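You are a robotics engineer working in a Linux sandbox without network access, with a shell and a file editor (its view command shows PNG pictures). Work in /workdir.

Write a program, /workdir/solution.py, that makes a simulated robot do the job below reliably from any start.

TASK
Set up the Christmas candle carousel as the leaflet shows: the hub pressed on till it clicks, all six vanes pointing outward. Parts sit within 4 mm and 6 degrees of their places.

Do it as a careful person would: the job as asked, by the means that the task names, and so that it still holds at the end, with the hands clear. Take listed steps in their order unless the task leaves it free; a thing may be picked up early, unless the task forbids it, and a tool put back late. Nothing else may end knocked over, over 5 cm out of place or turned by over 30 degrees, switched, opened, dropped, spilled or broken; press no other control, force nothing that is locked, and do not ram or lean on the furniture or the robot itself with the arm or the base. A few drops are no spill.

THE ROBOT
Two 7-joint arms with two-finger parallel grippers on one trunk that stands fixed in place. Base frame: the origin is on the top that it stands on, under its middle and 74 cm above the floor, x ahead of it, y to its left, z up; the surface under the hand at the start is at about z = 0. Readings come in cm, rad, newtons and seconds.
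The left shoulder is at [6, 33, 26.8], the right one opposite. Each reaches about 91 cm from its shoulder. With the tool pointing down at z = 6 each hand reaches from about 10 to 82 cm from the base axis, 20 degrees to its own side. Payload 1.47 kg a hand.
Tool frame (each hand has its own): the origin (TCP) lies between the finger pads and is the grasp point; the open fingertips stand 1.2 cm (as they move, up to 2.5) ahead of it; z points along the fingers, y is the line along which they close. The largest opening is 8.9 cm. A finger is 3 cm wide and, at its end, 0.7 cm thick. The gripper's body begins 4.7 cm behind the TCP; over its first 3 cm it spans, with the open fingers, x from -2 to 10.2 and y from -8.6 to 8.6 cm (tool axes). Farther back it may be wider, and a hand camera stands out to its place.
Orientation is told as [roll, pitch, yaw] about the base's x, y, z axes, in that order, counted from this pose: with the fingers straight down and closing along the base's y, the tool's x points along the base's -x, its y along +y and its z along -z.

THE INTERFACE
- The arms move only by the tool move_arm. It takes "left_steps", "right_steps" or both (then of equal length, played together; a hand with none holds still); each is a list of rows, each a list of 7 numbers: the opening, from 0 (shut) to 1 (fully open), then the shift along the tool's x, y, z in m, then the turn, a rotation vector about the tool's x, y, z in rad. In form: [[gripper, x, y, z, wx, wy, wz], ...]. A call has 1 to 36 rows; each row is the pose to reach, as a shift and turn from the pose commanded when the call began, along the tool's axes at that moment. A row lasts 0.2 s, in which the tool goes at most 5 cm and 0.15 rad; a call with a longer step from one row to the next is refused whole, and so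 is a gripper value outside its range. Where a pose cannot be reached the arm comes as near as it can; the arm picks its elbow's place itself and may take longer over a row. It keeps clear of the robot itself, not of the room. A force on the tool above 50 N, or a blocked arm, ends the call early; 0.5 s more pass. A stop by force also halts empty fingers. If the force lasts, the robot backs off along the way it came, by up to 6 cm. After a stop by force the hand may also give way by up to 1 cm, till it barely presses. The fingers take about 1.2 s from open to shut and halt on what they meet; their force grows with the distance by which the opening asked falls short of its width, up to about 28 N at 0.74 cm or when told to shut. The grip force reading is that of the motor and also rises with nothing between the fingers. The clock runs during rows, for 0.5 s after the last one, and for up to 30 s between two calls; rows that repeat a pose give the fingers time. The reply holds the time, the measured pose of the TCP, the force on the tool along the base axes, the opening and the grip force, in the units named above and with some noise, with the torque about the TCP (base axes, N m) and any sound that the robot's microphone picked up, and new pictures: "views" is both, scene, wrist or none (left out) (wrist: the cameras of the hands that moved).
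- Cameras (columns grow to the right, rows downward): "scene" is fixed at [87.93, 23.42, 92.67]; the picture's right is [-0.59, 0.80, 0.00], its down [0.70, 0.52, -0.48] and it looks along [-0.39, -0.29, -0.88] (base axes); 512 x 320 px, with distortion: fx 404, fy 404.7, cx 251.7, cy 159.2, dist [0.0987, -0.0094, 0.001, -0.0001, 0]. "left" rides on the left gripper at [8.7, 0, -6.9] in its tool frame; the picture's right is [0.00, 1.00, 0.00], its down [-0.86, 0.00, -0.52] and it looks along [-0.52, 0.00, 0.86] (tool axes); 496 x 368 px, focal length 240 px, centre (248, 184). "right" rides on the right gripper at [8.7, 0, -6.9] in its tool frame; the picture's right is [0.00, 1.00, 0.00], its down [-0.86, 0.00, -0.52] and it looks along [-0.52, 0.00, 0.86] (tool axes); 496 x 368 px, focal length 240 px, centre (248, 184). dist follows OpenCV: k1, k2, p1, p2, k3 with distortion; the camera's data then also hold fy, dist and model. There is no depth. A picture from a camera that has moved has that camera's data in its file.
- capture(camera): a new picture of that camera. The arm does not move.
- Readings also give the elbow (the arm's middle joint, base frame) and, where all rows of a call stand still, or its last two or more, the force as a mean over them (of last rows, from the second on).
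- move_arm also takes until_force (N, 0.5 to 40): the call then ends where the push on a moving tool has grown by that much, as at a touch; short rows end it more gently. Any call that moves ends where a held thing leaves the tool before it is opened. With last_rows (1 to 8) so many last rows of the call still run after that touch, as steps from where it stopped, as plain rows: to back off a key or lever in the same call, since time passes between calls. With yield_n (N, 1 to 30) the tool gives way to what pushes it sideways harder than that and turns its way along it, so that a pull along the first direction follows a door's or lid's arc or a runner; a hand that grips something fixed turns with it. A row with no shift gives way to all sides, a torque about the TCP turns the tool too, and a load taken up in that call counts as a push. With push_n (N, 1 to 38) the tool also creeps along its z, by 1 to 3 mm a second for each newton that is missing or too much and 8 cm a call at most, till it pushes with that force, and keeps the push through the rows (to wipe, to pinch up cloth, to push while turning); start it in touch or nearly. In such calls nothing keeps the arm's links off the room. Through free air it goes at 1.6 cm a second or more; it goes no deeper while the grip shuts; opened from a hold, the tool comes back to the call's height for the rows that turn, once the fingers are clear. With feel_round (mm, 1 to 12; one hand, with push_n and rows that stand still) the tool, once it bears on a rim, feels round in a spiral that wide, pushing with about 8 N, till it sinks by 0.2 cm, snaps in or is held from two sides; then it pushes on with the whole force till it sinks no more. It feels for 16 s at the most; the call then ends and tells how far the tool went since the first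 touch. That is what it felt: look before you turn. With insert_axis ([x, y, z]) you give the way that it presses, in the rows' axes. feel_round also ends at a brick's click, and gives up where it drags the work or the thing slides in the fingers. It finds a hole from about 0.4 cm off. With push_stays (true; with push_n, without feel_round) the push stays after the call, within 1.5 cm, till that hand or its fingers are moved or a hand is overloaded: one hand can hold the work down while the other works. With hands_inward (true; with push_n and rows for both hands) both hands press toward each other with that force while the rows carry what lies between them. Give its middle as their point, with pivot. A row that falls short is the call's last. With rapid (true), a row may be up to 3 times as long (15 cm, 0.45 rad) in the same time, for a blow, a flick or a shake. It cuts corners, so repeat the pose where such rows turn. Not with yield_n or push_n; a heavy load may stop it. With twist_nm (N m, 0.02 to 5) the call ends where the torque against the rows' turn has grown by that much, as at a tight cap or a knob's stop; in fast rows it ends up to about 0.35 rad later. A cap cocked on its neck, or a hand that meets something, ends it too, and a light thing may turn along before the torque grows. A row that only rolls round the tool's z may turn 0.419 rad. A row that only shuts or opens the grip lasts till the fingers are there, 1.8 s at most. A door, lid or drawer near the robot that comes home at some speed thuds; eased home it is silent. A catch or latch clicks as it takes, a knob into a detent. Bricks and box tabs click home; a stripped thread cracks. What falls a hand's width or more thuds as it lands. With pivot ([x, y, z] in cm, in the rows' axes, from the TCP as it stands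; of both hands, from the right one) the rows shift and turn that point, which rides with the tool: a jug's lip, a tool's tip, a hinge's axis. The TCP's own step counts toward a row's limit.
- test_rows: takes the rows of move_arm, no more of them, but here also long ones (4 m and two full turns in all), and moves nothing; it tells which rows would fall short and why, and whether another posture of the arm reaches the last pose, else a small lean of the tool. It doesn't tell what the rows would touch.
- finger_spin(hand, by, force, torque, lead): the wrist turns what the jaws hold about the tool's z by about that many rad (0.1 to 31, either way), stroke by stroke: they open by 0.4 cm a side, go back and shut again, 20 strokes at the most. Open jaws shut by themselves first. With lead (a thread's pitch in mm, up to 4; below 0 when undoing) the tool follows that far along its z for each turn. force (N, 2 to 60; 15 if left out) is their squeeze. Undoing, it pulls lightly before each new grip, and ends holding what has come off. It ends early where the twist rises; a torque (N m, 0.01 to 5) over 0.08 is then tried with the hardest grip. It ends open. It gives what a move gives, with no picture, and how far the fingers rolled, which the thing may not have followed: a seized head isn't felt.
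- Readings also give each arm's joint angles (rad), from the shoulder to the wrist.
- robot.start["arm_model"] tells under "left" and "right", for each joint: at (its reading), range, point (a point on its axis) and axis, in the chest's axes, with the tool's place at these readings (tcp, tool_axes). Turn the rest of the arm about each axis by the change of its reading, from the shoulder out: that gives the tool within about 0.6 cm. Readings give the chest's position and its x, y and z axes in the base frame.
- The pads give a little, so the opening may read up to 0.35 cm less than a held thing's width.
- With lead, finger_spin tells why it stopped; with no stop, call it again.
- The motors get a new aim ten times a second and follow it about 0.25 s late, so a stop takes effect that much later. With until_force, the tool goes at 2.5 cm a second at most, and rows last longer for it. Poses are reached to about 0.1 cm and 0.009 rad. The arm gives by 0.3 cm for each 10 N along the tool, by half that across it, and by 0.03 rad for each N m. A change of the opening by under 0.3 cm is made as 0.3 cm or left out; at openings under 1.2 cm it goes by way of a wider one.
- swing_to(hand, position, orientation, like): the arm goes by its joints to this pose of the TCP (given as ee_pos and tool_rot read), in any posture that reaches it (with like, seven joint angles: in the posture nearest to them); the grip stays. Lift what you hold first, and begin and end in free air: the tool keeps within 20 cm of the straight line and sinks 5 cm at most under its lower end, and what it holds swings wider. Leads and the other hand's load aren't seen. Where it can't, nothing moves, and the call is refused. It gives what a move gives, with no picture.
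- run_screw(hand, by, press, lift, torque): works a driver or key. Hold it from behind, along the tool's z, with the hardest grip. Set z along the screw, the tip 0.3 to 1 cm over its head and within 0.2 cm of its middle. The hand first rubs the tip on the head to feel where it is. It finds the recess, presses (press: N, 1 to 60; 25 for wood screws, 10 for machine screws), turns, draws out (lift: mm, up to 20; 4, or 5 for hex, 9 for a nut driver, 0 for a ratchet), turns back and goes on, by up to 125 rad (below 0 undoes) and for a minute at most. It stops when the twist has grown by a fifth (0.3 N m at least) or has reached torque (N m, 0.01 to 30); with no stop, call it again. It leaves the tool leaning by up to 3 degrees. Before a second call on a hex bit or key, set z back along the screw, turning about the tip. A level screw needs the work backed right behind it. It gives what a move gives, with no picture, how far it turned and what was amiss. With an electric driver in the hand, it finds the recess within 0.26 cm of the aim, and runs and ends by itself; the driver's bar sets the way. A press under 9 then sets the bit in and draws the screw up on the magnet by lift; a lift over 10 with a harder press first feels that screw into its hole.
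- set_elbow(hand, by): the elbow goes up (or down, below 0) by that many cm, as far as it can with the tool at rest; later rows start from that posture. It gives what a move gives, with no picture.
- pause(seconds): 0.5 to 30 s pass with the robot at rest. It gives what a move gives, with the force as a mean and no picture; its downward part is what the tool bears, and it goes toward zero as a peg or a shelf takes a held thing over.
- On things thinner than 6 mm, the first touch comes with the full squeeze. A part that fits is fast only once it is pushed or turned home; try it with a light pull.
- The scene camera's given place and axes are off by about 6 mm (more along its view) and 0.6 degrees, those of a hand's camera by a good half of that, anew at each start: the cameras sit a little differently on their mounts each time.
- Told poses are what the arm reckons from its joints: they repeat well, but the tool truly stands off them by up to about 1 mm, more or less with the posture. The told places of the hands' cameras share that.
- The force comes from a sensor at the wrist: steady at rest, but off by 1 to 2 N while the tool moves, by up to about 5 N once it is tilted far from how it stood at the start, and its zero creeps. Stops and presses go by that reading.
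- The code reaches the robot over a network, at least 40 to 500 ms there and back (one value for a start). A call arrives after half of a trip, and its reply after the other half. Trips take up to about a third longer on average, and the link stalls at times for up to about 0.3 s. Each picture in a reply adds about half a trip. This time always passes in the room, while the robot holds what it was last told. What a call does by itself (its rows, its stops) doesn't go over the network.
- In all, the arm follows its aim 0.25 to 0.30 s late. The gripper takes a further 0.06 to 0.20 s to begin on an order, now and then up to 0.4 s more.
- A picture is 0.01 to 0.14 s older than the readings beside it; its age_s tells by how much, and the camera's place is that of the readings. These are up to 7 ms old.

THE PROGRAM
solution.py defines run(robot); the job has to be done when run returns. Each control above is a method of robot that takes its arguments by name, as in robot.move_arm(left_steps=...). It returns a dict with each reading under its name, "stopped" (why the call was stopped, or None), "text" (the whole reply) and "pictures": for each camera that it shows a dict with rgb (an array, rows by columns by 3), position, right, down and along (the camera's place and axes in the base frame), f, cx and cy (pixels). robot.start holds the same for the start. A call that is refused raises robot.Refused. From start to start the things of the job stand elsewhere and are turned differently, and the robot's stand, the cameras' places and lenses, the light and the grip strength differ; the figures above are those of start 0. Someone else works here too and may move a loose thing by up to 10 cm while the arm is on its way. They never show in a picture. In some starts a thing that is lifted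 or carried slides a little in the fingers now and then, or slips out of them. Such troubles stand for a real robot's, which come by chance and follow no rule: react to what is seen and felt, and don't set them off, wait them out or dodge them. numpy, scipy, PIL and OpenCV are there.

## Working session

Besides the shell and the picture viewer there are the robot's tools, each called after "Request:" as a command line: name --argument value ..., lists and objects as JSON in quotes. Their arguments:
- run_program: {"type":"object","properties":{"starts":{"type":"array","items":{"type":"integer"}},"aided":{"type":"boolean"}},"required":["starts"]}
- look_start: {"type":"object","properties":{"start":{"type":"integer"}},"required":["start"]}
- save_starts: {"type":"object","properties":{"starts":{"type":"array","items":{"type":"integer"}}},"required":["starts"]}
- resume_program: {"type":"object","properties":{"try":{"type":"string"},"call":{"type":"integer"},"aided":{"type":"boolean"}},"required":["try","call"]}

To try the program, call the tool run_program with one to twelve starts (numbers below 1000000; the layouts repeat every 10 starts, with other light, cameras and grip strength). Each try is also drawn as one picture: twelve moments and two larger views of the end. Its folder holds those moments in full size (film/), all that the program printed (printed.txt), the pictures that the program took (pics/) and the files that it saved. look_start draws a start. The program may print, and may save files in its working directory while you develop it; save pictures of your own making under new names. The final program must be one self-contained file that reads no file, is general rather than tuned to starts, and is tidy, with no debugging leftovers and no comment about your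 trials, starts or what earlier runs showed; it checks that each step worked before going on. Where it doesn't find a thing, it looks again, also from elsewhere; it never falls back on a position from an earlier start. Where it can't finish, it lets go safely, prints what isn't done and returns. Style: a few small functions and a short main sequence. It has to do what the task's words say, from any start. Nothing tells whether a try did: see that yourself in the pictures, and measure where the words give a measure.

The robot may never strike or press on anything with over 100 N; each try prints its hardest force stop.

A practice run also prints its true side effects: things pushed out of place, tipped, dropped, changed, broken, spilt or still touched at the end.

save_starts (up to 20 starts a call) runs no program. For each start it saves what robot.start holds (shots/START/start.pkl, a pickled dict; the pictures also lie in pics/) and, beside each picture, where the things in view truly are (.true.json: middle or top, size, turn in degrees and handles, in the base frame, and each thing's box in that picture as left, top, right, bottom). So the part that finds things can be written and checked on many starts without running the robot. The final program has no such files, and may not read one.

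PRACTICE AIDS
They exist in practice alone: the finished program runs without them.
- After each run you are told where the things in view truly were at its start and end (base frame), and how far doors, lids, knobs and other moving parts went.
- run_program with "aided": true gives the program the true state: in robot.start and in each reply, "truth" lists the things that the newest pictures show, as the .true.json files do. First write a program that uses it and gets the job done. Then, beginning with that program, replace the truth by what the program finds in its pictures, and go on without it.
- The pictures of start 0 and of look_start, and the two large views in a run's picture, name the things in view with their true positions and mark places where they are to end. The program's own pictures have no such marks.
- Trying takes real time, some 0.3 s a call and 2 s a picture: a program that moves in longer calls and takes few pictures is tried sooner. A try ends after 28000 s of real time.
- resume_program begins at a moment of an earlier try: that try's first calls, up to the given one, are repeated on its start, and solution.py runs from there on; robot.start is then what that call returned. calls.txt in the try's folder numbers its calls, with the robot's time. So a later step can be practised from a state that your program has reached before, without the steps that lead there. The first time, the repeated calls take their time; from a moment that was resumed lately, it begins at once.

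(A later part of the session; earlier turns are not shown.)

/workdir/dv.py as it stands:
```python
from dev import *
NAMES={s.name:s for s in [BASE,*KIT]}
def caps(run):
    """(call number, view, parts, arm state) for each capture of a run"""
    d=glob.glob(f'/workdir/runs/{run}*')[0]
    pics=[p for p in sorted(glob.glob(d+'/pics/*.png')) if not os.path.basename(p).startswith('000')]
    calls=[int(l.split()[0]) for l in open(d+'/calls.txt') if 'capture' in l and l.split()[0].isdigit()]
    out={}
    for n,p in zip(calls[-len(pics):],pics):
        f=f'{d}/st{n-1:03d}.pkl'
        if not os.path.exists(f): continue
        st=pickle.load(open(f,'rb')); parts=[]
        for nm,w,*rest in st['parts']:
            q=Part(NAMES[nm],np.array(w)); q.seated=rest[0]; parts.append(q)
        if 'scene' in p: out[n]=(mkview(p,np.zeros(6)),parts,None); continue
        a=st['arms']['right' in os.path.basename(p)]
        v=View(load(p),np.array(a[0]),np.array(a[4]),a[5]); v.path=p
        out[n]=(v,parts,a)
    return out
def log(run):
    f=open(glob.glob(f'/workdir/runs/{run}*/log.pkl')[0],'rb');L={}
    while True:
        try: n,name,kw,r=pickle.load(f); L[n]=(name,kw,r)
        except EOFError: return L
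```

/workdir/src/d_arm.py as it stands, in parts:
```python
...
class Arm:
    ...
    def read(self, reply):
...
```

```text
  #285 fit vane [ 46.82 -16.14  24.22] yaw-91.5 tilt[-1.6 -0.8] moved[-0.1   0.01  0.18] [0.  0.7 0. ] share 0.77 TRUE-est [-0.04  0.1  -0.14] yaw-91.0 tilt2
   #287 t776 r {'until_force': 7} [46.82, -17.79, 23.8] F[-1.3, -1.1, 4.9] g1.19 el[6.89, -31.9, 56.51] j7 -1.218 
  release #288 at [ 46.94 -16.28  19.74] yaw-91.0 tilt[-1.2 -0.5]
  #291 fit vane [ 46.92 -16.24  19.67] yaw-90.8 tilt[-1.2 -2. ] moved[-0.04 -0.02 -0.07] [-0.   1.5  0.1] share 0.69 TRUE-est [-0.01  0.12 -0.08] yaw-91.0 tilt3
  inplace True vane off[-0.03  0.07  0.04] [0.2 1.6 0.3]
PICK #291 vane right [ 58.31 -43.19   2.3 ] yaw-90.1 tilt[0. 0.]
   #293 t788 r {'until_force': 8} [58.22, -44.7, 12.33] F[-0.4, 0.2, -0.7] g2.81 el[20.38, -35.3, 52.69] j7 -1.815 
  #294 fit vane [ 58.32 -43.13   2.3 ] yaw-89.9 tilt[0. 0.] moved[-0.06  0.01  0.  ] [0.  0.  0.2] share 0.79 TRUE-est [-0.03  0.16  0.  ] yaw-90.0 tilt0
   #295 t791 r {'until_force': 6} [58.28, -44.67, 10.42] F[-0.1, 0.6, -0.5] g2.81 el[21.19, -35.4, 52.32] j7 -1.826 
   #296 t794 r {'until_force': 6} [58.3, -44.62, 6.42] F[-0.2, 0.3, -0.1] g2.81 el[22.9, -36.22, 51.09] j7 -1.812 
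   #300 t804 r {'until_force': 8} [50.26, -15.86, 28.12] F[-0.2, 0.4, -0.3] g1.19 el[9.99, -31.19, 56.2] j7 -2.239 
  #301 fit hub [ 46.95 -13.62  18.95] yaw89.4 tilt[-0.  -0.9] moved[ 0.04 -0.03 -0.02] [ 1.  -0.4  0.6] share 0.79
  #301 fit vane [ 49.03 -15.09  24.01] yaw-31.1 tilt[-0.9 -0.6] moved[ 0.01 -0.07  0.  ] [-0.2  0.1 -0. ] share 0.64 TRUE-est [-0.09  0.16 -0.05] yaw-31.0 tilt1
  #301 fit vane [ 48.98 -15.07  24.08] yaw-31.1 tilt[-0.6 -0.9] moved[-0.04 -0.06  0.08] [-0.1  0.4 -0. ] share 0.65 TRUE-est [-0.06  0.14 -0.09] yaw-31.0 tilt1
   #303 t812 r {'until_force': 7} [50.53, -15.76, 23.83] F[-0.2, -0.2, 6.1] g1.19 el[11.2, -31.09, 56.0] j7 -2.244 
  release #304 at [ 49.15 -14.95  19.78] yaw-30.6 tilt[-0.  -0.7]
  #307 fit vane [ 49.14 -14.91  19.69] yaw-30.9 tilt[ 1.7 -1.4] moved[-0.03  0.02 -0.1 ] [-0.3  1.8 -0.3] share 0.81 TRUE-est [-0.09  0.08 -0.09] yaw-31.0 tilt4
  inplace True vane off[-0.07  0.    0.07] [-0.4  1.7 -0.3]
cpu 33.333272543

start 11: the program ran to its end; ended at 460 s after 185 calls; force stops 0; side effects: none; picture: runs/013_start11/film.png
truly, at the start (base frame, cm): white turntable middle [44.3, 21.7, 10.0], turned 90.0 degrees; wooden fir tree middle [58.8, 4.5, 4.3], turned 90.0 degrees; wooden fir tree middle [58.8, 11.5, 4.3], turned 90.0 degrees; turned pillar middle [41.8, 4.5, 8.7], turned 90.0 degrees; turned pillar middle [41.8, 11.0, 8.7], turned 90.0 degrees; red cross beam middle [65.8, 15.5, 1.7], turned 90.0 degrees; short ivory candle middle [50.3, 3.0, 4.6], turned 90.0 degrees; short ivory candle middle [51.5, 7.5, 4.6], turned 90.0 degrees; short ivory candle middle [50.3, 12.0, 4.6], turned 90.0 degrees; short ivory candle middle [51.5, 16.5, 4.6], turned 90.0 degrees; wooden vane middle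 [63.3, -35.1, 4.0], turned -90.0 degrees; wooden vane middle [53.3, -35.1, 4.0], turned -90.0 degrees; wooden vane middle [43.3, -35.1, 4.0], turned -90.0 degrees; wooden vane middle [63.3, -48.1, 4.0], turned -90.0 degrees; wooden vane middle [53.3, -48.1, 4.0], turned -90.0 degrees; wooden vane middle [43.3, -48.1, 4.0], turned -90.0 degrees
truly, at the end (base frame, cm): white turntable middle [51.6, -13.4, 11.9], turned 91.0 degrees; wooden fir tree middle [55.1, -13.4, 8.4], turned -179.0 degrees; wooden fir tree middle [47.9, -13.4, 8.4], turned -180.0 degrees; turned pillar middle [51.6, -20.9, 10.4], turned 61.0 degrees; turned pillar middle [51.5, -5.9, 10.4], turned 121.0 degrees; red cross beam middle [51.6, -13.5, 16.9], turned 91.0 degrees; short ivory candle middle [58.1, -19.8, 6.6], turned 0.0 degrees; short ivory candle middle [58.0, -6.9, 6.6], turned 121.0 degrees; short ivory candle middle [50.3, 12.0, 4.6], turned 101.0 degrees; short ivory candle middle [47.0, -12.7, 3.7], turned 105.0 degrees; wooden vane middle [63.3, -35.1, 4.0], turned -90.0 degrees; wooden vane middle [53.3, -35.1, 4.0], turned -90.0 degrees; wooden vane middle [43.3, -35.1, 4.0], turned -90.0 degrees; wooden vane middle [63.3, -48.1, 4.0], turned -90.0 degrees; wooden vane middle [53.3, -48.1, 4.0], turned -90.0 degrees; wooden vane middle [43.3, -48.1, 4.0], turned -90.0 degrees
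15 -6.85  7.67] yaw179.9 tilt[ 0.8 -0. ] moved[ 0.09 -0.09  0.01] [-0.  -0.5 -0. ] share 0.77 TRUE-est [ 0.1  -0.15  0.03] yaw120.0 tilt0
   #154 t387 r {'until_force': 7} [58.67, -6.96, 9.19] F[-1.7, -0.4, 3.8] g1.41 el[26.7, -23.79, 46.09] j7 0.398 
  release #155 at [58.27 -6.89  3.  ] yaw180.0 tilt[-0.2  0.2]
  #158 fit candle [58.29 -6.93  2.99] yaw180.0 tilt[-0.   0.1] moved[-0.02  0.04 -0.02] [-0.1 -0.1 -0. ] share 0.61 TRUE-est [ 0.01 -0.08  0.01] yaw120.0 tilt0
  inplace True candle off[-0.01  0.   -0.02] [ 0.1  0.  -0.1]
PICK #159 candle left [51.37 16.46  1.  ] yaw30.0 tilt[0. 0.]
  #161 fit candle [51.46 16.53  1.  ] yaw30.0 tilt[0. 0.] moved[0.1  0.02 0.  ] [0. 0. 0.] share 0.72 TRUE-est [ 0.04 -0.03  0.  ] yaw90.0 tilt0
   #162 t404 l {'until_force': 6} [51.14, 16.27, 11.23] F[-0.5, -0.1, 0.3] g2.97 el[14.11, 28.88, 55.1] j7 -2.009 
   #163 t407 l {'until_force': 6} [51.14, 16.28, 7.2] F[-0.5, -0.1, 0.2] g2.97 el[16.29, 27.7, 54.21] j7 -1.983 
  #167 fit base [ 51.78 -13.52   1.  ] yaw-0.0 tilt[-0.  0.] moved[-0.02 -0.09 -0.  ] [ 0.   0.  -0.1] share 0.69
  #167 fit candle [45.25 -6.99  7.71] yaw0.2 tilt[ 0.2 -0. ] moved[-0.   -0.05 -0.01] [ 0.1 -0.   0. ] share 0.14 TRUE-est [0.44 0.09 0.09] yaw83.0 tilt17
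  #167 fit candle [45.06 -6.93  7.44] yaw0.1 tilt[1.9 0.4] moved[-0.19  0.02 -0.28] [-0.3  1.7 -0.1] share 0.42 TRUE-est [0.52 0.   0.36] yaw83.0 tilt17
   #169 t422 l {'until_force': 7} [45.12, -7.22, 9.6] F[3.2, -1.1, 3.7] g1.41 el[16.4, 21.5, 52.19] j7 -2.042 
  release #170 at [45.37 -7.17  3.19] yaw0.0 tilt[-0.2  0.4]
  #173 fit candle [45.36 -7.2   3.19] yaw0.0 tilt[-0.2  0.2] moved[-0.01 -0.04 -0.01] [ 0.1 -0.  -0. ] share 0.18 TRUE-est [ 1.66 -5.51 -3.09] yaw105.0 tilt90
  inplace False candle off[ 0.08 -0.18  0.18] [-0.2 -0.2  0. ]
Trying again: the candle does not sit right
   #174 t430 l {'until_force': 8} [44.8, -7.04, 19.71] F[-0.5, -0.1, 0.1] g2.97 el[13.61, 24.59, 54.32] j7 -2.128 
PICK #176 candle right [45.36 -7.2   3.19] yaw-30.0 tilt[-0.2  0.2]
   #178 t444 r {'until_force': 8} [45.03, -7.03, 15.34] F[-0.9, 0.2, 0.1] g2.97 el[11.09, -29.1, 55.9] j7 -1.761 
  #179 fit candle [45.4  -7.17  3.19] yaw-30.0 tilt[-0.2  0.2] moved[0.02 0.05 0.  ] [-0. -0. -0.] share 0.16 TRUE-est [ 1.62 -5.55 -3.09] yaw105.0 tilt90
Trying again: the candle has moved
   #184 t455 r {'until_force': 8} [46.41, -7.23, 30.96] F[-0.4, 0.0, -0.3] g2.97 el[10.29, -30.31, 56.08] j7 1.264 
Not finished: there is no room to take a candle
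cpu 28.705100776

start 12: the program ran to its end; ended at 605 s after 272 calls; force stops 0; side effects: none; picture: runs/013_start12/film.png
truly, at the start (base frame, cm): white turntable middle [39.3, 21.7, 10.0], turned 90.0 degrees; wooden fir tree middle [53.8, 4.5, 4.3], turned 90.0 degrees; wooden fir tree middle [53.8, 11.5, 4.3], turned 90.0 degrees; turned pillar middle [36.8, 4.5, 8.7], turned 90.0 degrees; turned pillar middle [36.8, 11.0, 8.7], turned 90.0 degrees; red cross beam middle [60.8, 15.5, 1.7], turned 90.0 degrees; short ivory candle middle [45.3, 3.0, 4.6], turned 90.0 degrees; short ivory candle middle [46.5, 7.5, 4.6], turned 90.0 degrees; short ivory candle middle [45.3, 12.0, 4.6], turned 90.0 degrees; short ivory candle middle [46.5, 16.5, 4.6], turned 90.0 degrees; wooden vane middle [58.3, -35.1, 4.0], turned -90.0 degrees; wooden vane middle [48.3, -35.1, 4.0], turned -90.0 degrees; wooden vane middle [38.3, -35.1, 4.0], turned -90.0 degrees; wooden vane middle [58.3, -48.1, 4.0], turned -90.0 degrees; wooden vane middle [48.3, -48.1, 4.0], turned -90.0 degrees; wooden vane middle [38.3, -48.1, 4.0], turned -90.0 degrees
truly, at the end (base frame, cm): white turntable middle [46.9, -13.5, 11.9], turned 90.0 degrees; wooden fir tree middle [50.4, -13.6, 8.4], turned -180.0 degrees; wooden fir tree middle [43.3, -13.5, 8.4], turned 31.0 degrees; turned pillar middle [46.9, -21.0, 10.4], turned 30.0 degrees; turned pillar middle [46.9, -6.0, 10.4], turned 120.0 degrees; red cross beam middle [46.9, -13.5, 16.9], turned 90.0 degrees; short ivory candle middle [53.3, -20.0, 6.6], turned 0.0 degrees; short ivory candle middle [53.4, -7.0, 6.6], turned 150.0 degrees; short ivory candle middle [40.3, -7.0, 6.6], turned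 71.0 degrees; short ivory candle middle [41.9, 18.2, 1.7], turned -62.0 degrees; wooden vane middle [58.3, -35.1, 4.0], turned -90.0 degrees; wooden vane middle [48.3, -35.1, 4.0], turned -90.0 degrees; wooden vane middle [38.3, -35.1, 4.0], turned -90.0 degrees; wooden vane middle [58.3, -48.1, 4.0], turned -90.0 degrees; wooden vane middle [48.3, -48.1, 4.0], turned -90.0 degrees; wooden vane middle [38.3, -48.1, 4.0], turned -90.0 degrees
28.79, 55.69] j7 -1.941 stopped in row 12 (left hand): touch
   #238 t533 l {'until_force': 7} [46.4, 16.38, 8.8] F[0.1, -0.4, 0.1] g1.4 el[11.9, 28.8, 55.7] j7 -1.95 stopped in row 13 (left hand): touch
   #241 t539 l {'until_force': 7} [46.03, 16.12, 8.77] F[0.3, -0.6, -0.2] g1.4 el[11.79, 28.91, 55.69] j7 -1.953 stopped in row 14 (left hand): touch
   #244 t544 l {'until_force': 7} [46.16, 16.44, 8.78] F[-0.4, -0.2, -0.1] g1.4 el[11.81, 29.0, 55.69] j7 -1.943 stopped in row 13 (left hand): touch
   #247 t550 l {'until_force': 7} [46.31, 16.11, 8.79] F[-0.4, -0.8, -0.1] g1.4 el[11.91, 28.8, 55.7] j7 -1.939 stopped in row 12 (left hand): touch
  release #248 at [46.54 16.26  3.63] yaw30.0 tilt[0.4 0.1]
PICK #250 candle left [46.54 16.26  3.63] yaw30.0 tilt[0.4 0.1]
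  #252 fit candle [46.43 16.32  3.63] yaw30.0 tilt[0.4 0.1] moved[-0.06  0.11  0.  ] [-0.  0.  0.] share 0.11 TRUE-est [-1.05 -4.42 -2.63] yaw101.0 tilt0
Trying again: the candle has moved
   #255 t565 l {'until_force': 8} [47.55, 16.2, 31.08] F[0.0, -0.3, -0.2] g2.95 el[8.59, 33.9, 56.39] j7 0.443 
PICK #255 candle left [45.35 11.9   1.  ] yaw30.0 tilt[0. 0.]
  #257 fit candle [45.35 11.87  1.  ] yaw30.0 tilt[0. 0.] moved[-0.01 -0.02  0.  ] [0. 0. 0.] share 0.76 TRUE-est [0.05 0.03 0.  ] yaw101.0 tilt0
   #258 t572 l {'until_force': 6} [45.0, 11.66, 11.19] F[0.3, -0.4, -0.3] g2.95 el[11.2, 29.11, 55.9] j7 -1.831 
   #259 t575 l {'until_force': 6} [45.05, 11.71, 7.22] F[-0.1, -0.3, -0.7] g2.95 el[12.7, 26.4, 55.09] j7 -1.852 
   #263 t584 l {'until_force': 8} [39.97, -7.07, 13.84] F[-0.4, -0.3, -0.5] g1.4 el[11.31, 23.01, 54.28] j7 -2.122 
  #264 fit base [ 46.83 -13.6    1.  ] yaw-0.3 tilt[-0.  0.] moved[-0.01  0.    0.  ] [-0. -0. -0.] share 0.74
  #264 fit candle [40.41 -7.06  7.66] yaw-0.5 tilt[-0.2  0.1] moved[0.02 0.   0.02] [-0.2 -0.  -0. ] share 0.74 TRUE-est [0.01 0.05 0.04] yaw71.0 tilt0
  #264 fit candle [40.45 -7.06  7.68] yaw-0.5 tilt[-0.9  0.1] moved[0.06 0.   0.04] [-0.2 -0.7 -0. ] share 0.74 TRUE-est [0.01 0.05 0.02] yaw71.0 tilt0
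   #266 t592 l {'until_force': 7} [39.95, -7.09, 9.22] F[-1.6, 1.3, 3.4] g1.4 el[12.3, 20.79, 53.18] j7 -2.114 
  release #267 at [40.38 -7.08  3.04] yaw-0.5 tilt[-0.2  0.1]
  #270 fit candle [40.38 -7.07  3.04] yaw-0.5 tilt[-0.3  0.1] moved[-0.    0.01  0.  ] [-0. -0.  0.] share 0.66 TRUE-est [-0.06  0.06 -0.04] yaw71.0 tilt0
  inplace True candle off[ 0.01 -0.    0.04] [-0.1 -0.2 -0.2]
Not finished: there is no room to take a candle
cpu 26.110031103

start 13: the program ran to its end; ended at 718 s after 318 calls; force stops 0; side effects: none; picture: runs/013_start13/film.png
truly, at the start (base frame, cm): white turntable middle [39.3, 21.7, 10.0], turned 90.0 degrees; wooden fir tree middle [53.8, 4.5, 4.3], turned 90.0 degrees; wooden fir tree middle [53.8, 11.5, 4.3], turned 90.0 degrees; turned pillar middle [36.8, 4.5, 8.7], turned 90.0 degrees; turned pillar middle [36.8, 11.0, 8.7], turned 90.0 degrees; red cross beam middle [60.8, 15.5, 1.7], turned 90.0 degrees; short ivory candle middle [45.3, 3.0, 4.6], turned 90.0 degrees; short ivory candle middle [46.5, 7.5, 4.6], turned 90.0 degrees; short ivory candle middle [45.3, 12.0, 4.6], turned 90.0 degrees; short ivory candle middle [46.5, 16.5, 4.6], turned 90.0 degrees; wooden vane middle [58.3, -35.1, 4.0], turned -90.0 degrees; wooden vane middle [48.3, -35.1, 4.0], turned -90.0 degrees; wooden vane middle [38.3, -35.1, 4.0], turned -90.0 degrees; wooden vane middle [58.3, -48.1, 4.0], turned -90.0 degrees; wooden vane middle [48.3, -48.1, 4.0], turned -90.0 degrees; wooden vane middle [38.3, -48.1, 4.0], turned -90.0 degrees
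truly, at the end (base frame, cm): white turntable middle [46.9, -13.5, 11.9], turned 91.0 degrees; wooden fir tree middle [50.4, -13.4, 8.4], turned -180.0 degrees; wooden fir tree middle [43.3, -13.6, 8.4], turned -179.0 degrees; turned pillar middle [46.8, -21.0, 10.4], turned 30.0 degrees; turned pillar middle [46.8, -6.0, 10.4], turned 120.0 degrees; red cross beam middle [46.8, -13.5, 16.9], turned 90.0 degrees; short ivory candle middle [53.4, -20.0, 6.6], turned 0.0 degrees; short ivory candle middle [53.4, -7.0, 6.6], turned 150.0 degrees; short ivory candle middle [40.3, -7.0, 6.6], turned 60.0 degrees; short ivory candle middle [40.3, -20.0, 6.6], turned 58.0 degrees; wooden vane middle [53.6, -9.7, 21.1], turned 30.0 degrees; wooden vane middle [46.9, -5.8, 21.1], turned 90.0 degrees; wooden vane middle [40.2, -9.6, 21.1], turned 150.0 degrees; wooden vane middle [53.5, -17.5, 21.1], turned -30.0 degrees; wooden vane middle [40.1, -17.3, 21.1], turned -150.0 degrees; wooden vane middle [46.8, -21.3, 21.1], turned -90.0 degrees
.2, 56.51] j7 -1.901 
   #294 t671 r {'until_force': 8} [46.81, -17.62, 28.06] F[0.2, 0.4, -0.4] g1.21 el[5.89, -31.29, 56.49] j7 -1.255 
  #295 fit hub [ 46.97 -13.57  18.96] yaw88.9 tilt[-1.3 -0.5] moved[-0.01 -0.06 -0.02] [ 0.4 -0.6 -1.3] share 0.71
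  #295 fit vane [ 46.99 -16.18  24.02] yaw-89.7 tilt[-1.4  0.2] moved[0.06 0.08 0.06] [-0.1 -0.1  0. ] share 0.70 TRUE-est [-0.07  0.11 -0.04] yaw-90.0 tilt1
  #295 fit vane [ 46.99 -16.11  24.13] yaw-89.8 tilt[-1.3  0.1] moved[-0.02  0.08  0.17] [-0.2  0.1  0. ] share 0.72 TRUE-est [-0.07  0.04 -0.14] yaw-90.0 tilt1
   #297 t678 r {'until_force': 7} [46.79, -17.72, 23.73] F[-0.6, -0.8, 4.7] g1.21 el[6.59, -31.29, 56.5] j7 -1.236 
  release #298 at [ 46.92 -16.17  19.74] yaw-91.2 tilt[-1.3 -0.5]
  #301 fit vane [ 46.93 -16.16  19.7 ] yaw-91.1 tilt[-1.3 -1.7] moved[-0.01  0.02 -0.04] [-0.1  1.2  0.1] share 0.79 TRUE-est [-0.1   0.14 -0.14] yaw-91.0 tilt3
  inplace True vane off[-0.02  0.03  0.07] [-0.   1.2 -0. ]
PICK #301 vane right [ 58.27 -43.11   2.3 ] yaw-90.2 tilt[0. 0.]
   #303 t688 r {'until_force': 8} [58.31, -44.61, 12.39] F[0.3, 0.3, -0.4] g2.81 el[20.22, -36.39, 52.8] j7 -1.777 
  #304 fit vane [ 58.35 -43.07   2.3 ] yaw-90.1 tilt[0. 0.] moved[-0.04  0.08  0.  ] [0.  0.  0.1] share 0.84 TRUE-est [-0.04  0.1   0.  ] yaw-90.0 tilt0
   #305 t690 r {'until_force': 6} [58.4, -44.52, 10.34] F[0.0, 0.1, -0.3] g2.81 el[21.01, -36.59, 52.19] j7 -1.773 
   #306 t692 r {'until_force': 6} [58.4, -44.57, 6.4] F[0.2, 0.2, -0.3] g2.81 el[22.69, -37.1, 51.09] j7 -1.772 
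   #310 t701 r {'until_force': 8} [50.39, -15.75, 28.18] F[0.3, 0.1, -0.6] g1.21 el[10.09, -31.1, 56.2] j7 -2.234 
  #311 fit hub [ 47.01 -13.52  18.94] yaw89.3 tilt[-0.5 -0.8] moved[ 0.06 -0.04 -0.02] [ 0.8 -0.4  0.5] share 0.85
  #311 fit vane [ 49.27 -14.94  24.11] yaw-31.2 tilt[-1.4 -0.4] moved[0.06 0.03 0.05] [-0. -0. -0.] share 0.73 TRUE-est [-0.12  0.01 -0.1 ] yaw-31.0 tilt1
  #311 fit vane [ 49.23 -14.92  24.21] yaw-31.2 tilt[-0.9 -0.7] moved[0.01 0.04 0.15] [-0.1  0.5 -0. ] share 0.80 TRUE-est [-0.09 -0.01 -0.14] yaw-31.0 tilt1
   #313 t708 r {'until_force': 7} [50.5, -15.7, 23.76] F[0.0, -0.1, 4.7] g1.21 el[11.22, -31.08, 56.0] j7 -2.243 
  release #314 at [ 49.25 -14.89  19.74] yaw-30.7 tilt[-0.5 -1. ]
  #317 fit vane [ 49.2  -14.85  19.64] yaw-30.9 tilt[ 0.9 -1.7] moved[-0.07  0.01 -0.1 ] [-0.1  1.5 -0.2] share 0.80 TRUE-est [-0.13  0.03 -0.09] yaw-30.0 tilt3
  inplace True vane off[-0.04 -0.02  0.02] [ 0.   1.6 -0.2]
cpu 29.208082176

start 14: the program ran to its end; ended at 470 s after 185 calls; force stops 0; side effects: none; picture: runs/013_start14/film.png
truly, at the start (base frame, cm): white turntable middle [39.3, 21.7, 10.0], turned 90.0 degrees; wooden fir tree middle [53.8, 4.5, 4.3], turned 90.0 degrees; wooden fir tree middle [53.8, 11.5, 4.3], turned 90.0 degrees; turned pillar middle [36.8, 4.5, 8.7], turned 90.0 degrees; turned pillar middle [36.8, 11.0, 8.7], turned 90.0 degrees; red cross beam middle [60.8, 15.5, 1.7], turned 90.0 degrees; short ivory candle middle [45.3, 3.0, 4.6], turned 90.0 degrees; short ivory candle middle [46.5, 7.5, 4.6], turned 90.0 degrees; short ivory candle middle [45.3, 12.0, 4.6], turned 90.0 degrees; short ivory candle middle [46.5, 16.5, 4.6], turned 90.0 degrees; wooden vane middle [58.3, -35.1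, 4.0], turned -90.0 degrees; wooden vane middle [48.3, -35.1, 4.0], turned -90.0 degrees; wooden vane middle [38.3, -35.1, 4.0], turned -90.0 degrees; wooden vane middle [58.3, -48.1, 4.0], turned -90.0 degrees; wooden vane middle [48.3, -48.1, 4.0], turned -90.0 degrees; wooden vane middle [38.3, -48.1, 4.0], turned -90.0 degrees
truly, at the end (base frame, cm): white turntable middle [46.8, -13.5, 11.9], turned 91.0 degrees; wooden fir tree middle [43.3, -13.6, 8.4], turned -179.0 degrees; wooden fir tree middle [50.4, -13.4, 8.4], turned 179.0 degrees; turned pillar middle [46.8, -21.0, 10.4], turned 30.0 degrees; turned pillar middle [46.8, -6.0, 10.4], turned 120.0 degrees; red cross beam middle [46.8, -13.6, 16.9], turned 90.0 degrees; short ivory candle middle [53.3, -20.0, 6.6], turned -60.0 degrees; short ivory candle middle [46.5, 7.5, 4.6], turned 77.0 degrees; short ivory candle middle [53.3, -7.0, 6.6], turned 150.0 degrees; short ivory candle middle [46.5, 16.5, 4.6], turned 90.0 degrees; wooden vane middle [58.3, -35.1, 4.0], turned -90.0 degrees; wooden vane middle [48.3, -35.1, 4.0], turned -90.0 degrees; wooden vane middle [38.3, -35.1, 4.0], turned -90.0 degrees; wooden vane middle [58.3, -48.1, 4.0], turned -90.0 degrees; wooden vane middle [48.3, -48.1, 4.0], turned -90.0 degrees; wooden vane middle [38.3, -48.1, 4.0], turned -90.0 degrees
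] yaw180.0 tilt[0. 0.]
   #160 t417 r {'until_force': 8} [28.78, -15.17, 13.19] F[-0.1, 0.3, 0.1] g2.97 el[2.81, -36.78, 56.09] j7 0.548 
  #161 fit candle [ 28.24 -15.13   1.  ] yaw180.0 tilt[0. 0.] moved[ 0.11 -0.02  0.  ] [0. 0. 0.] share 0.41 TRUE-est [25.06 -4.87  2.  ] yaw-60.0 tilt0
   #162 t419 r {'until_force': 6} [28.62, -15.14, 11.15] F[0.0, 0.5, 0.0] g2.97 el[3.71, -36.0, 56.29] j7 0.536 
   #163 t421 r {'until_force': 6} [28.74, -15.08, 9.52] F[0.4, 0.4, 0.0] g2.97 el[4.8, -35.0, 56.5] j7 0.52 stopped in row 6 (right hand): touch
Trying again: the fingers met something beside the candle
   #164 t424 r {'until_force': 8} [28.64, -15.1, 13.56] F[0.2, 0.3, -0.3] g2.97 el[2.41, -37.01, 56.1] j7 0.55 
PICK #164 candle right [ 28.24 -15.13   1.  ] yaw180.0 tilt[0. 0.]
  #166 fit candle [ 28.42 -15.14   1.  ] yaw180.0 tilt[0. 0.] moved[-0.19  0.01  0.  ] [0. 0. 0.] share 0.38 TRUE-est [24.88 -4.86  2.  ] yaw-60.0 tilt0
Trying again: the candle has moved
   #169 t431 r {'until_force': 8} [29.2, -15.18, 31.08] F[0.2, 0.3, -0.4] g2.97 el[-4.21, -41.71, 53.41] j7 0.675 
PICK #169 candle right [45.28 11.9   1.  ] yaw120.0 tilt[0. 0.]
  #171 fit candle [45.3  11.88  1.  ] yaw120.0 tilt[0. 0.] moved[-0.03 -0.01  0.  ] [ 0.  0. -0.] share 0.65 TRUE-est [0.   0.12 0.  ] yaw90.0 tilt0
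   #172 t438 r {'until_force': 6} [45.47, 11.54, 11.19] F[0.0, 0.5, 0.1] g2.97 el[19.91, -20.5, 50.0] j7 1.698 
   #173 t441 r {'until_force': 6} [45.48, 11.5, 7.21] F[0.2, 0.5, 0.0] g2.97 el[21.01, -19.6, 48.69] j7 1.679 
   #177 t451 r {'until_force': 8} [53.73, -7.14, 13.88] F[0.1, 0.3, -0.1] g1.4 el[22.8, -26.1, 50.39] j7 0.459 
  #178 fit base [ 46.81 -13.62   1.  ] yaw-0.2 tilt[-0.  0.] moved[-0. -0.  0.] [ 0. -0.  0.] share 0.70
  #178 fit candle [53.3  -7.24  7.71] yaw179.8 tilt[0.1 0. ] moved[0.02 0.09 0.03] [-0.1 -0.  -0. ] share 0.74 TRUE-est [-0.11  0.14 -0.01] yaw150.0 tilt0
  #178 fit candle [53.17 -7.24  7.71] yaw179.8 tilt[0.9 0. ] moved[0.15 0.09 0.03] [-0.1 -0.8 -0. ] share 0.80 TRUE-est [-0.03  0.14 -0.01] yaw150.0 tilt0
   #180 t459 r {'until_force': 7} [53.82, -7.0, 9.19] F[-1.1, -0.1, 3.8] g1.4 el[24.2, -25.5, 49.2] j7 0.457 
  release #181 at [53.38 -7.11  3.02] yaw179.8 tilt[0.1 0. ]
  #184 fit candle [53.36 -7.13  3.03] yaw179.8 tilt[0. 0.] moved[0.01 0.02 0.01] [-0.   0.1  0. ] share 0.60 TRUE-est [-0.07  0.13 -0.03] yaw150.0 tilt0
  inplace True candle off[-0.03 -0.01  0.03] [-0. -0. -0.]
Not finished: there is no room to take a candle
cpu 23.803971791
```

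```bash
cd /workdir && for s in 3 4 5 6 7 8 9 10 11 12 13 14; do echo == $s; grep -E "^survey" runs/013_start$s/printed.txt | grep -oE "\('can'[^)]*\)" | tr '\n' ' '; echo; grep -E "PICK.*candle|Trying|Not fin" runs/013_start$s/printed.txt | cut -c1-70 | sed 's/tilt.*//' | tr '\n' ';' | cut -c1-520; echo; done
```

```text
== 3
('can', 45.24, 2.95) ('can', 46.42, 16.45) ('can', 45.24, 11.94) ('can', 46.45, 7.43) 
PICK #127 candle right [45.24  2.95  1.  ] yaw-90.0 ;PICK #143 candle right [46.45  7.43  1.  ] yaw120.0 ;PICK #160 candle left [45.24 11.94  1.  ] yaw30.0 ;PICK #175 candle left [46.42 16.45  1.  ] yaw30.0 ;

== 4
('can', 45.3, 2.98) ('can', 59.65, -31.6) ('can', 46.44, 16.47) ('can', 46.5, 7.47) 
Trying again: the fingers met something beside the beam;Trying again: the beam has moved;PICK #136 candle right [45.3   2.98  1.  ] yaw-90.0 ;PICK #152 candle right [46.5   7.47  1.  ] yaw120.0 ;PICK #169 candle left [46.44 16.47  1.  ] yaw30.0 ;Not finished: there is no room to take a candle;

== 5
('can', 45.21, 2.94) ('can', 45.16, 17.68) ('can', 45.23, 11.98) ('can', 59.63, -31.65) 
PICK #123 candle right [45.21  2.94  1.  ] yaw-30.0 ;PICK #139 candle right [45.23 11.98  1.  ] yaw120.0 ;PICK #155 candle left [45.16 17.68  1.  ] yaw30.0 ;Trying again: the candle has moved;PICK #160 candle left [46.53  7.44  1.  ] yaw30.0 ;Not finished: there is no room to take a candle;

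== 6
('can', 46.52, 16.42) ('can', 45.31, 2.9) ('can', 59.7, -31.66) ('can', 46.53, 7.4) 
PICK #126 candle right [45.31  2.9   1.  ] yaw-90.0 ;PICK #142 candle right [46.53  7.4   1.  ] yaw120.0 ;PICK #159 candle left [46.52 16.42  1.  ] yaw30.0 ;Trying again: the candle does not sit right;PICK #207 candle right [40.69 -7.18  2.98] yaw-0.1 ;Trying again: the candle has moved;Not finished: there is no room to take a candle;

== 7
('can', 45.27, 2.89) ('can', 46.48, 16.37) ('can', 45.29, 11.89) ('can', 46.5, 7.38) 
PICK #126 candle right [45.27  2.89  1.  ] yaw-90.0 ;PICK #142 candle right [46.5   7.38  1.  ] yaw120.0 ;PICK #159 candle left [45.29 11.89  1.  ] yaw30.0 ;PICK #173 candle left [46.48 16.37  1.  ] yaw30.0 ;

== 8
('can', 45.28, 2.94) ('can', 45.25, 11.95) ('can', 46.43, 16.45) ('can', 46.44, 7.44) 
PICK #126 candle right [45.28  2.94  1.  ] yaw-90.0 ;PICK #142 candle right [46.44  7.44  1.  ] yaw120.0 ;PICK #159 candle left [45.25 11.95  1.  ] yaw30.0 ;PICK #174 candle left [46.43 16.45  1.  ] yaw30.0 ;

== 9
('can', 50.33, 2.96) ('can', 51.49, 16.44) ('can', 50.29, 11.95) ('can', 34.51, -26.01) 
PICK #124 candle right [50.33  2.96  1.  ] yaw-60.0 ;PICK #140 candle right [ 34.51 -26.01   1.  ] yaw180.0 ;Trying again: the candle has moved;PICK #145 candle right [50.29 11.95  1.  ] yaw120.0 ;PICK #161 candle left [51.49 16.44  1.  ] yaw30.0 ;Not finished: there is no room to take a candle;

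== 10
('can', 45.3, 2.95) ('can', 46.46, 16.5) ('can', 45.3, 11.99) ('can', 46.5, 7.48) 
PICK #126 candle right [45.3   2.95  1.  ] yaw-90.0 ;PICK #142 candle right [46.5   7.48  1.  ] yaw120.0 ;PICK #159 candle left [45.3  11.99  1.  ] yaw30.0 ;PICK #174 candle left [46.46 16.5   1.  ] yaw30.0 ;

== 11
('can', 50.23, 2.96) ('can', 51.37, 16.46) ('can', 51.4, 7.46) ('can', 64.63, -31.62) 
PICK #126 candle right [50.23  2.96  1.  ] yaw-90.0 ;PICK #142 candle right [51.4   7.46  1.  ] yaw150.0 ;PICK #159 candle left [51.37 16.46  1.  ] yaw30.0 ;Trying again: the candle does not sit right;PICK #176 candle right [45.36 -7.2   3.19] yaw-30.0 ;Trying again: the candle has moved;Not finished: there is no room to take a candle;

== 12
('can', 45.31, 2.94) ('can', 46.56, 16.44) ('can', 46.55, 7.46) ('can', 59.61, -31.56) 
PICK #125 candle right [45.31  2.94  1.  ] yaw-90.0 ;PICK #141 candle right [46.55  7.46  1.  ] yaw120.0 ;PICK #158 candle left [46.56 16.44  1.  ] yaw30.0 ;Trying again: the candle does not go in;PICK #250 candle left [46.54 16.26  3.63] yaw30.0 ;Trying again: the candle has moved;PICK #255 candle left [45.35 11.9   1.  ] yaw30.0 ;Not finished: there is no room to take a candle;

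== 13
('can', 45.31, 2.99) ('can', 46.34, 16.5) ('can', 45.19, 11.95) ('can', 46.5, 7.51) 
PICK #126 candle right [45.31  2.99  1.  ] yaw-90.0 ;PICK #142 candle right [46.5   7.51  1.  ] yaw120.0 ;PICK #159 candle left [45.19 11.95  1.  ] yaw30.0 ;PICK #174 candle left [46.34 16.5   1.  ] yaw30.0 ;

== 14
('can', 45.28, 2.89) ('can', 59.62, -31.78) ('can', 28.34, -15.16) ('can', 45.28, 11.9) 
PICK #142 candle right [45.28  2.89  1.  ] yaw-30.0 ;PICK #158 candle right [ 28.34 -15.16   1.  ] yaw180.0 ;Trying again: the fingers met something beside the candle;PICK #164 candle right [ 28.24 -15.13   1.  ] yaw180.0 ;Trying again: the candle has moved;PICK #169 candle right [45.28 11.9   1.  ] yaw120.0 ;Not finished: there is no room to take a candle;
```

```bash
cd /workdir && python3 - <<'E'
from dv import *
L=log('013_start4')
for n in range(128,180):
    nm,kw,r=L[n]
    s='left' if ('left_steps' in kw or kw.get('camera')=='left') else 'right'
    t=r.get('truth') if nm=='capture' else None
    print(n,nm[:4],s[0],len(kw.get(s+'_steps',[])),r.get(s+'_ee_pos'),r.get(s+'_tool_rot'),r.get(s+'_contact_force'),r.get(s+'_finger_gap'),r.get('heard') or '',[(x['centre'],x['yaw'],x['tilt']) for x in t if 'candle' in x['name'] and x['centre'][1]>-10] if t else '')
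E
```

```text
128 capt l 0 None None None None  [([45.3, 3.0, 4.6], 90.0, 0), ([46.5, 7.5, 4.6], 90.0, 0), ([45.3, 12.0, 4.6], 90.0, 0), ([46.5, 16.5, 4.6], 90.0, 0)]
129 move l 5 [46.8, -13.48, 23.73] [-0.002, 0.002, 1.574] [-0.1, 0.4, -0.1] 2.8  
130 move l 36 [46.8, -13.49, 20.23] [0.005, 0.007, 1.574] [0.0, 0.3, -0.3] 2.8  
131 move l 16 [46.79, -13.56, 19.04] [0.004, 0.002, 1.574] [-0.4, 0.2, 3.4] 2.8  
132 move l 2 [46.76, -13.52, 19.08] [0.005, 0.007, 1.574] [-0.1, 0.2, -0.3] 2.8  
133 move l 2 [46.77, -13.52, 19.08] [0.005, 0.007, 1.574] [-0.1, 0.2, 0.2] 4.35  
134 move l 8 [46.73, -13.53, 25.12] [0.005, 0.007, 1.574] [-0.3, 0.1, 0.2] 4.35  
135 capt l 0 None None None None  [([45.3, 3.0, 4.6], 90.0, 0), ([46.5, 7.5, 4.6], 90.0, 0), ([45.3, 12.0, 4.6], 90.0, 0), ([46.5, 16.5, 4.6], 90.0, 0)]
136 move l 31 [44.09, 42.89, 30.1] [0.002, 0.002, -3.141] [-0.1, 0.5, 0.3] 4.35  
137 move r 26 [45.21, 3.39, 18.17] [0.003, -0.21, -1.573] [0.4, -0.1, 0.0] 2.95  
138 move r 11 [45.21, 3.39, 13.12] [0.002, -0.211, -1.566] [0.8, 0.1, 0.0] 2.95  
139 capt r 0 None None None None  [([45.3, 3.0, 4.6], 90.0, 0), ([46.5, 7.5, 4.6], 90.0, 0), ([45.3, 12.0, 4.6], 90.0, 0), ([46.5, 16.5, 4.6], 90.0, 0)]
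140 move r 5 [45.18, 3.49, 11.18] [0.002, -0.211, -1.566] [0.4, -0.1, 0.0] 2.95  
141 move r 9 [45.21, 3.42, 7.15] [0.002, -0.211, -1.574] [0.1, -0.5, 0.0] 2.95  
142 move r 2 [45.21, 3.43, 7.17] [0.002, -0.21, -1.574] [0.1, -0.4, 0.2] 1.4  
143 move r 7 [45.21, 3.46, 10.21] [0.002, -0.21, -1.574] [0.3, 0.0, -0.7] 1.4  
144 move r 19 [53.72, -20.04, 19.34] [-0.003, -0.215, -3.14] [0.3, 0.1, -0.8] 1.4  
145 move r 12 [53.68, -20.02, 13.82] [-0.003, -0.215, -3.138] [0.5, -0.1, -0.4] 1.4  
146 capt r 0 None None None None  [([46.5, 7.5, 4.6], 90.0, 0), ([45.3, 12.0, 4.6], 90.0, 0), ([46.5, 16.5, 4.6], 90.0, 0)]
147 move r 3 [53.68, -20.05, 11.34] [0.0, -0.206, 3.135] [0.2, -0.3, -0.4] 1.4  
148 move r 26 [53.72, -20.04, 9.18] [0.0, -0.209, 3.136] [-0.8, -0.7, 4.2] 1.4  
149 move r 2 [53.71, -20.04, 9.18] [0.0, -0.208, 3.134] [0.6, -0.2, 0.0] 1.4  
150 move r 2 [53.71, -20.04, 9.18] [0.0, -0.208, 3.134] [0.7, -0.2, -0.3] 2.95  
151 move r 8 [53.66, -20.02, 15.18] [0.0, -0.206, 3.135] [0.3, -0.1, -0.5] 2.95  
152 capt r 0 None None None None  [([46.5, 7.5, 4.6], 90.0, 0), ([45.3, 12.0, 4.6], 90.0, 0), ([46.5, 16.5, 4.6], 90.0, 0)]
153 move r 17 [46.61, 7.16, 15.55] [0.0, -0.208, 2.096] [0.7, -0.2, 0.3] 2.95  
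154 move r 6 [46.67, 7.14, 13.17] [0.0, -0.208, 2.096] [0.6, 0.5, 0.2] 2.95  
155 capt r 0 None None None None  [([46.5, 7.5, 4.6], 90.0, 0), ([45.3, 12.0, 4.6], 90.0, 0), ([46.5, 16.5, 4.6], 90.0, 0)]
156 move r 5 [46.73, 7.12, 11.22] [0.0, -0.208, 2.096] [0.6, -0.1, -0.3] 2.95  
157 move r 10 [46.71, 7.16, 7.2] [0.0, -0.208, 2.096] [0.4, -0.4, -0.2] 2.95  
158 move r 2 [46.7, 7.2, 7.22] [0.0, -0.213, 2.096] [0.1, -0.1, 0.0] 1.4  
159 move r 8 [46.7, 7.21, 10.29] [-0.002, -0.213, 2.096] [0.3, 0.1, -0.2] 1.4  
160 move r 11 [53.73, -6.99, 18.83] [0.0, -0.209, 3.138] [0.4, -0.3, -0.7] 1.4  
161 move r 12 [53.7, -6.92, 13.83] [-0.002, -0.209, 3.138] [0.4, 0.0, -0.5] 1.4  
162 capt r 0 None None None None  [([53.4, -6.9, 11.2], 150.0, 0), ([45.3, 12.0, 4.6], 90.0, 0), ([46.5, 16.5, 4.6], 90.0, 0)]
163 move r 3 [53.68, -7.04, 11.38] [-0.002, -0.209, 3.138] [0.3, 0.1, -0.2] 1.4  
164 move r 26 [53.68, -7.01, 9.19] [0.0, -0.213, 3.138] [-1.1, -0.6, 4.2] 1.4  
165 move r 2 [53.68, -7.01, 9.19] [-0.002, -0.21, 3.138] [0.2, 0.1, 0.5] 1.4  
166 move r 2 [53.67, -7.01, 9.19] [-0.002, -0.209, -3.136] [0.3, 0.1, 0.2] 2.95  
167 move r 8 [53.66, -7.04, 15.24] [-0.002, -0.209, -3.136] [0.4, -0.2, -0.6] 2.95  
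168 capt r 0 None None None None  [([53.4, -7.0, 6.6], 150.0, 0), ([45.3, 12.0, 4.6], 90.0, 0), ([46.5, 16.5, 4.6], 90.0, 0)]
169 move r 21 [44.06, -42.94, 29.97] [0.002, 0.0, -3.14] [0.0, 0.2, 0.1] 2.95  
170 move l 24 [46.03, 16.3, 13.21] [0.005, -0.209, 0.525] [-0.2, 0.7, 0.3] 2.95  
171 capt l 0 None None None None  [([53.4, -7.0, 6.6], 150.0, 0), ([45.3, 12.0, 4.6], 90.0, 0), ([46.5, 16.5, 4.6], 90.0, 0)]
172 move l 6 [46.11, 16.38, 11.18] [0.005, -0.208, 0.518] [-0.1, 0.3, 0.6] 2.95  
173 move l 9 [46.12, 16.29, 7.16] [0.005, -0.208, 0.517] [0.0, 0.5, 0.7] 2.95  
174 move l 2 [46.11, 16.3, 7.16] [-0.003, -0.209, 0.52] [-0.1, 0.6, 0.4] 1.4  
175 move l 7 [46.16, 16.27, 10.18] [-0.005, -0.209, 0.518] [-0.1, 0.7, 0.3] 1.4  
176 move l 15 [39.88, -6.92, 17.3] [-0.004, -0.209, 0.0] [0.0, 0.6, 0.3] 1.35  
177 move l 8 [39.88, -6.91, 13.76] [-0.004, -0.209, 0.0] [0.0, 0.5, 0.4] 1.35  
178 capt l 0 None None None None  [([53.4, -7.0, 6.6], 150.0, 0), ([45.4, 12.0, 4.6], 101.0, 0), ([40.7, -6.9, 11.3], 77.0, 17)]
179 move l 3 [39.92, -6.95, 11.52] [0.004, -0.22, 0.0] [-0.1, 0.7, 0.6] 1.35  
```

```bash
cd /workdir && cat > scan.py <<'E'
import sys,re,glob,numpy as np
for f in sorted(glob.glob(f'runs/{sys.argv[1]}*/'),key=lambda s:int(re.findall(r'start(\d+)',s)[0])):
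    import os
    txt=open(f+('dev.txt' if os.path.exists(f+'dev.txt') else 'printed.txt')).read()
    out=[]
    for blk in txt.split('PICK ')[1:]:
        h=blk.split('\n')[0].split()
        tries=len(re.findall(r"until_force': 7",blk))
        fits=re.findall(r"fit (\w+) .*share ([\d.]+) TRUE-est \[(.*?)\] yaw\S+ tilt(\d+)",blk)
        e=[(float(s),np.abs(np.array(d.split(),float)).max(),int(t)) for n,s,d,t in fits if n==h[1]]
        flag=''
        if tries>1: flag+=f' x{tries}'
        if e and (max(x[1] for x in e)>0.3 or max(x[2] for x in e)>4): flag+=f' err{max(x[1] for x in e):.1f} tilt{max(x[2] for x in e)}'
        if e and min(x[0] for x in e)<0.48: flag+=f' sh{min(x[0] for x in e)}'
        for t in re.findall(r"(?:Trying again|Not finished): (.*)",blk): flag+=f' [{t}]'
        p=re.findall(r"push_n': (\d+)",blk)
        if p: flag+=' push'+','.join(p)+(' snap' if 'snap' in blk else ' NOSNAP')
        if flag: out.append(f'{h[0]} {h[1]}{flag}')
    print(f[5:-1],len(txt.split('PICK '))-1,'|','; '.join(out))
E
python3 scan.py 013; grep -A14 "PICK.*hub" runs/013_start3/printed.txt | cut -c1-230; grep -A8 "PICK.*beam" runs/013_start4/printed.txt | cut -c1-200 | head -18
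```

```text
013_start3 17 | #111 beam x2; #190 hub push15 snap
013_start4 11 | #110 beam [the fingers met something beside the beam]; #115 beam err5.5 tilt0 sh0.02 [the beam has moved]; #120 beam x2; #169 candle x3 err2.9 tilt90 sh0.09 [there is no room to take a candle]
013_start5 10 | #107 beam x2; #155 candle err1.4 tilt0 sh0.32 [the candle has moved]; #160 candle [there is no room to take a candle]
013_start6 10 | #110 beam x2; #159 candle x7 err7.0 tilt90 sh0.2 [the candle does not sit right]; #207 candle err7.0 tilt90 sh0.27 [the candle has moved] [there is no room to take a candle]
013_start7 17 | #60 tree sh0.42; #110 beam x2; #188 hub push15,25 snap
013_start8 17 | #110 beam x2; #189 hub push15,25 snap
013_start9 10 | #108 beam x2; #140 candle err23.9 tilt0 sh0.33 [the candle has moved]; #161 candle [there is no room to take a candle]
013_start10 17 | #110 beam x2; #159 candle sh0.46; #189 hub push15 snap; #224 vane x2
013_start11 10 | #110 beam x2; #159 candle err5.5 tilt90 sh0.14 [the candle does not sit right]; #176 candle err5.5 tilt90 sh0.16 [the candle has moved] [there is no room to take a candle]
013_start12 11 | #109 beam x2; #158 candle x20 err0.4 tilt14 sh0.19 [the candle does not go in]; #250 candle err4.4 tilt0 sh0.11 [the candle has moved]; #255 candle [there is no room to take a candle]
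013_start13 17 | #110 beam x2; #189 hub push15,25 snap; #226 vane x3
013_start14 10 | #61 tree x4; #126 beam x2; #158 candle err25.1 tilt0 sh0.41 [the fingers met something beside the candle]; #164 candle err24.9 tilt0 sh0.38 [the candle has moved]; #169 candle [there is no room to take a candle]
PICK #190 hub left [52.76 22.45  1.  ] yaw150.1 tilt[0. 0.]
  #192 fit hub [52.82 22.48  1.  ] yaw149.9 tilt[0. 0.] moved[-0.03 -0.06  0.  ] [ 0.   0.  -0.2] share 0.81
   #193 t463 l {'until_force': 6} [52.88, 22.46, 7.53] F[0.3, 0.5, -0.1] g8.84 el[17.91, 28.11, 53.62] j7 -0.386 
   #194 t466 l {'until_force': 6} [52.89, 22.48, 3.63] F[0.3, 0.4, 0.2] g8.84 el[20.02, 27.11, 52.39] j7 -0.417 
  #198 fit beam [ 46.78 -13.46  16.19] yaw90.2 tilt[-0.2  0.1] moved[0.   0.07 0.  ] [-0.1  0.   0.1] share 0.84 TRUE-est [ 0.02 -0.04  0.01] yaw90.0 tilt0
  #198 fit hub [46.89 -7.54 23.44] yaw90.4 tilt[ 0.4 -0.2] moved[-0.02 -0.01 -0.02] [ 0.3 -0.1  0.2] share 0.55
  #198 fit hub [46.89 -7.5  23.41] yaw90.1 tilt[ 0.5 -0.5] moved[ 0.02 -0.02 -0.05] [ 0.4 -0.4 -0.1] share 0.54
   #200 t482 l {'until_force': 7} [46.82, -13.52, 21.78] F[-0.6, 0.7, 5.3] g7.59 el[18.7, 18.71, 49.61] j7 -0.707 
  release #201 at [ 46.85 -13.43  19.21] yaw90.5 tilt[-0.2 -0. ]
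  #204 fit hub [ 46.8  -13.53  19.15] yaw90.1 tilt[0.1 1.1] moved[-0.1   0.05 -0.06] [ 0.3  1.1 -0.4] share 0.83
  inplace True hub off[-0.08 -0.02  0.16] [ 0.3  1.1 -0.1]
   #207 t495 l {'until_force': 6} [46.85, -13.44, 25.31] F[0.2, 0.4, 1.0] g0.0 el[18.8, 18.9, 49.7] j7 -0.719 stopped in row 19 (left hand): touch
   #208 t498 l {'push_n': 15} [46.92, -13.54, 25.17] F[-0.7, 1.2, 14.7] g0.0 el[18.62, 19.1, 49.89] j7 -0.719 heard: snap
PICK #210 vane right [ 48.27 -30.08   2.3 ] yaw-90.1 tilt[0. 0.]
  #212 fit vane [ 48.27 -30.08   2.3 ] yaw-89.9 tilt[0. 0.] moved[-0.01 -0.    0.  ] [0.  0.  0.2] share 0.78 TRUE-est [0.02 0.11 0.  ] yaw-90.0 tilt0
PICK #110 beam left [60.8  15.51  1.  ] yaw90.0 tilt[0. 0.]
  #112 fit beam [60.79 15.45  1.  ] yaw90.0 tilt[0. 0.] moved[-0.05  0.01  0.  ] [ 0.  0. -0.] share 0.90 TRUE-est [0.01 0.05 0.  ] yaw90.0 tilt0
   #113 t304 l {'until_force': 6} [60.8, 15.41, 7.82] F[-0.3, 0.1, 0.1] g4.35 el[23.72, 25.29, 49.49] j7 -1.339 
   #114 t307 l {'until_force': 6} [60.82, 15.43, 4.74] F[-0.1, 0.4, 0.8] g4.35 el[24.79, 24.9, 48.37] j7 -1.344 stopped in row 9 (left hand): touch
Trying again: the fingers met something beside the beam
   #115 t310 l {'until_force': 8} [60.82, 15.47, 8.76] F[0.0, 0.1, 0.2] g4.35 el[23.4, 25.48, 49.81] j7 -1.332 
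PICK #115 beam left [60.79 15.45  1.  ] yaw90.0 tilt[0. 0.]
  #117 fit beam [60.71 15.47  1.  ] yaw90.3 tilt[0. 0.] moved[0.02 0.09 0.  ] [0.  0.  0.3] share 0.02 TRUE-est [-1.31 -5.47  0.  ] yaw90.0 tilt0
Trying again: the beam has moved
   #120 t319 l {'until_force': 8} [61.76, 15.44, 31.03] F[0.0, 0.4, 0.0] g4.35 el[20.39, 25.31, 51.69] j7 0.206 
PICK #120 beam left [59.36  9.93  1.  ] yaw89.6 tilt[0. 0.]
  #122 fit beam [59.37  9.94  1.  ] yaw89.6 tilt[0. 0.] moved[ 0.   -0.01  0.  ] [ 0.  0. -0.] share 0.94 TRUE-est [0.03 0.06 0.  ] yaw90.0 tilt0
   #123 t326 l {'until_force': 6} [59.36, 9.95, 7.8] F[-0.3, 0.6, 0.1] g4.35 el[23.4, 23.59, 49.1] j7 -1.232 
   #124 t329 l {'until_force': 6} [59.34, 9.91, 3.81] F[-0.4, 0.5, 0.2] g4.35 el[24.69, 22.89, 47.59] j7 -1.237 
  #128 fit base [ 46.78 -13.51   1.  ] yaw0.0 tilt[-0.  0.] moved[-0.02 -0.04  0.  ] [ 0.  0. -0.] share 0.81
  #128 fit beam [ 41.81 -13.42  23.51] yaw90.1 tilt[-0.4  0.1] moved[ 0.02 -0.02  0.05] [-0.3 -0.1 -0.1] share 0.83 TRUE-est [-0.01  0.02 -0.01] yaw90.0 tilt0
  #128 fit beam [ 41.81 -13.42  23.53] yaw90.1 tilt[-0.3  0.1] moved[ 0.02 -0.02  0.07] [-0.2  0.  -0.1] share 0.83 TRUE-est [-0.01  0.02 -0.03] yaw90.0 tilt0
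   #130 t348 l {'until_force': 7} [46.8, -13.49, 20.23] F[0.0, 0.3, -0.3] g2.8 el[18.68, 18.3, 49.41] j7 -0.731 
```

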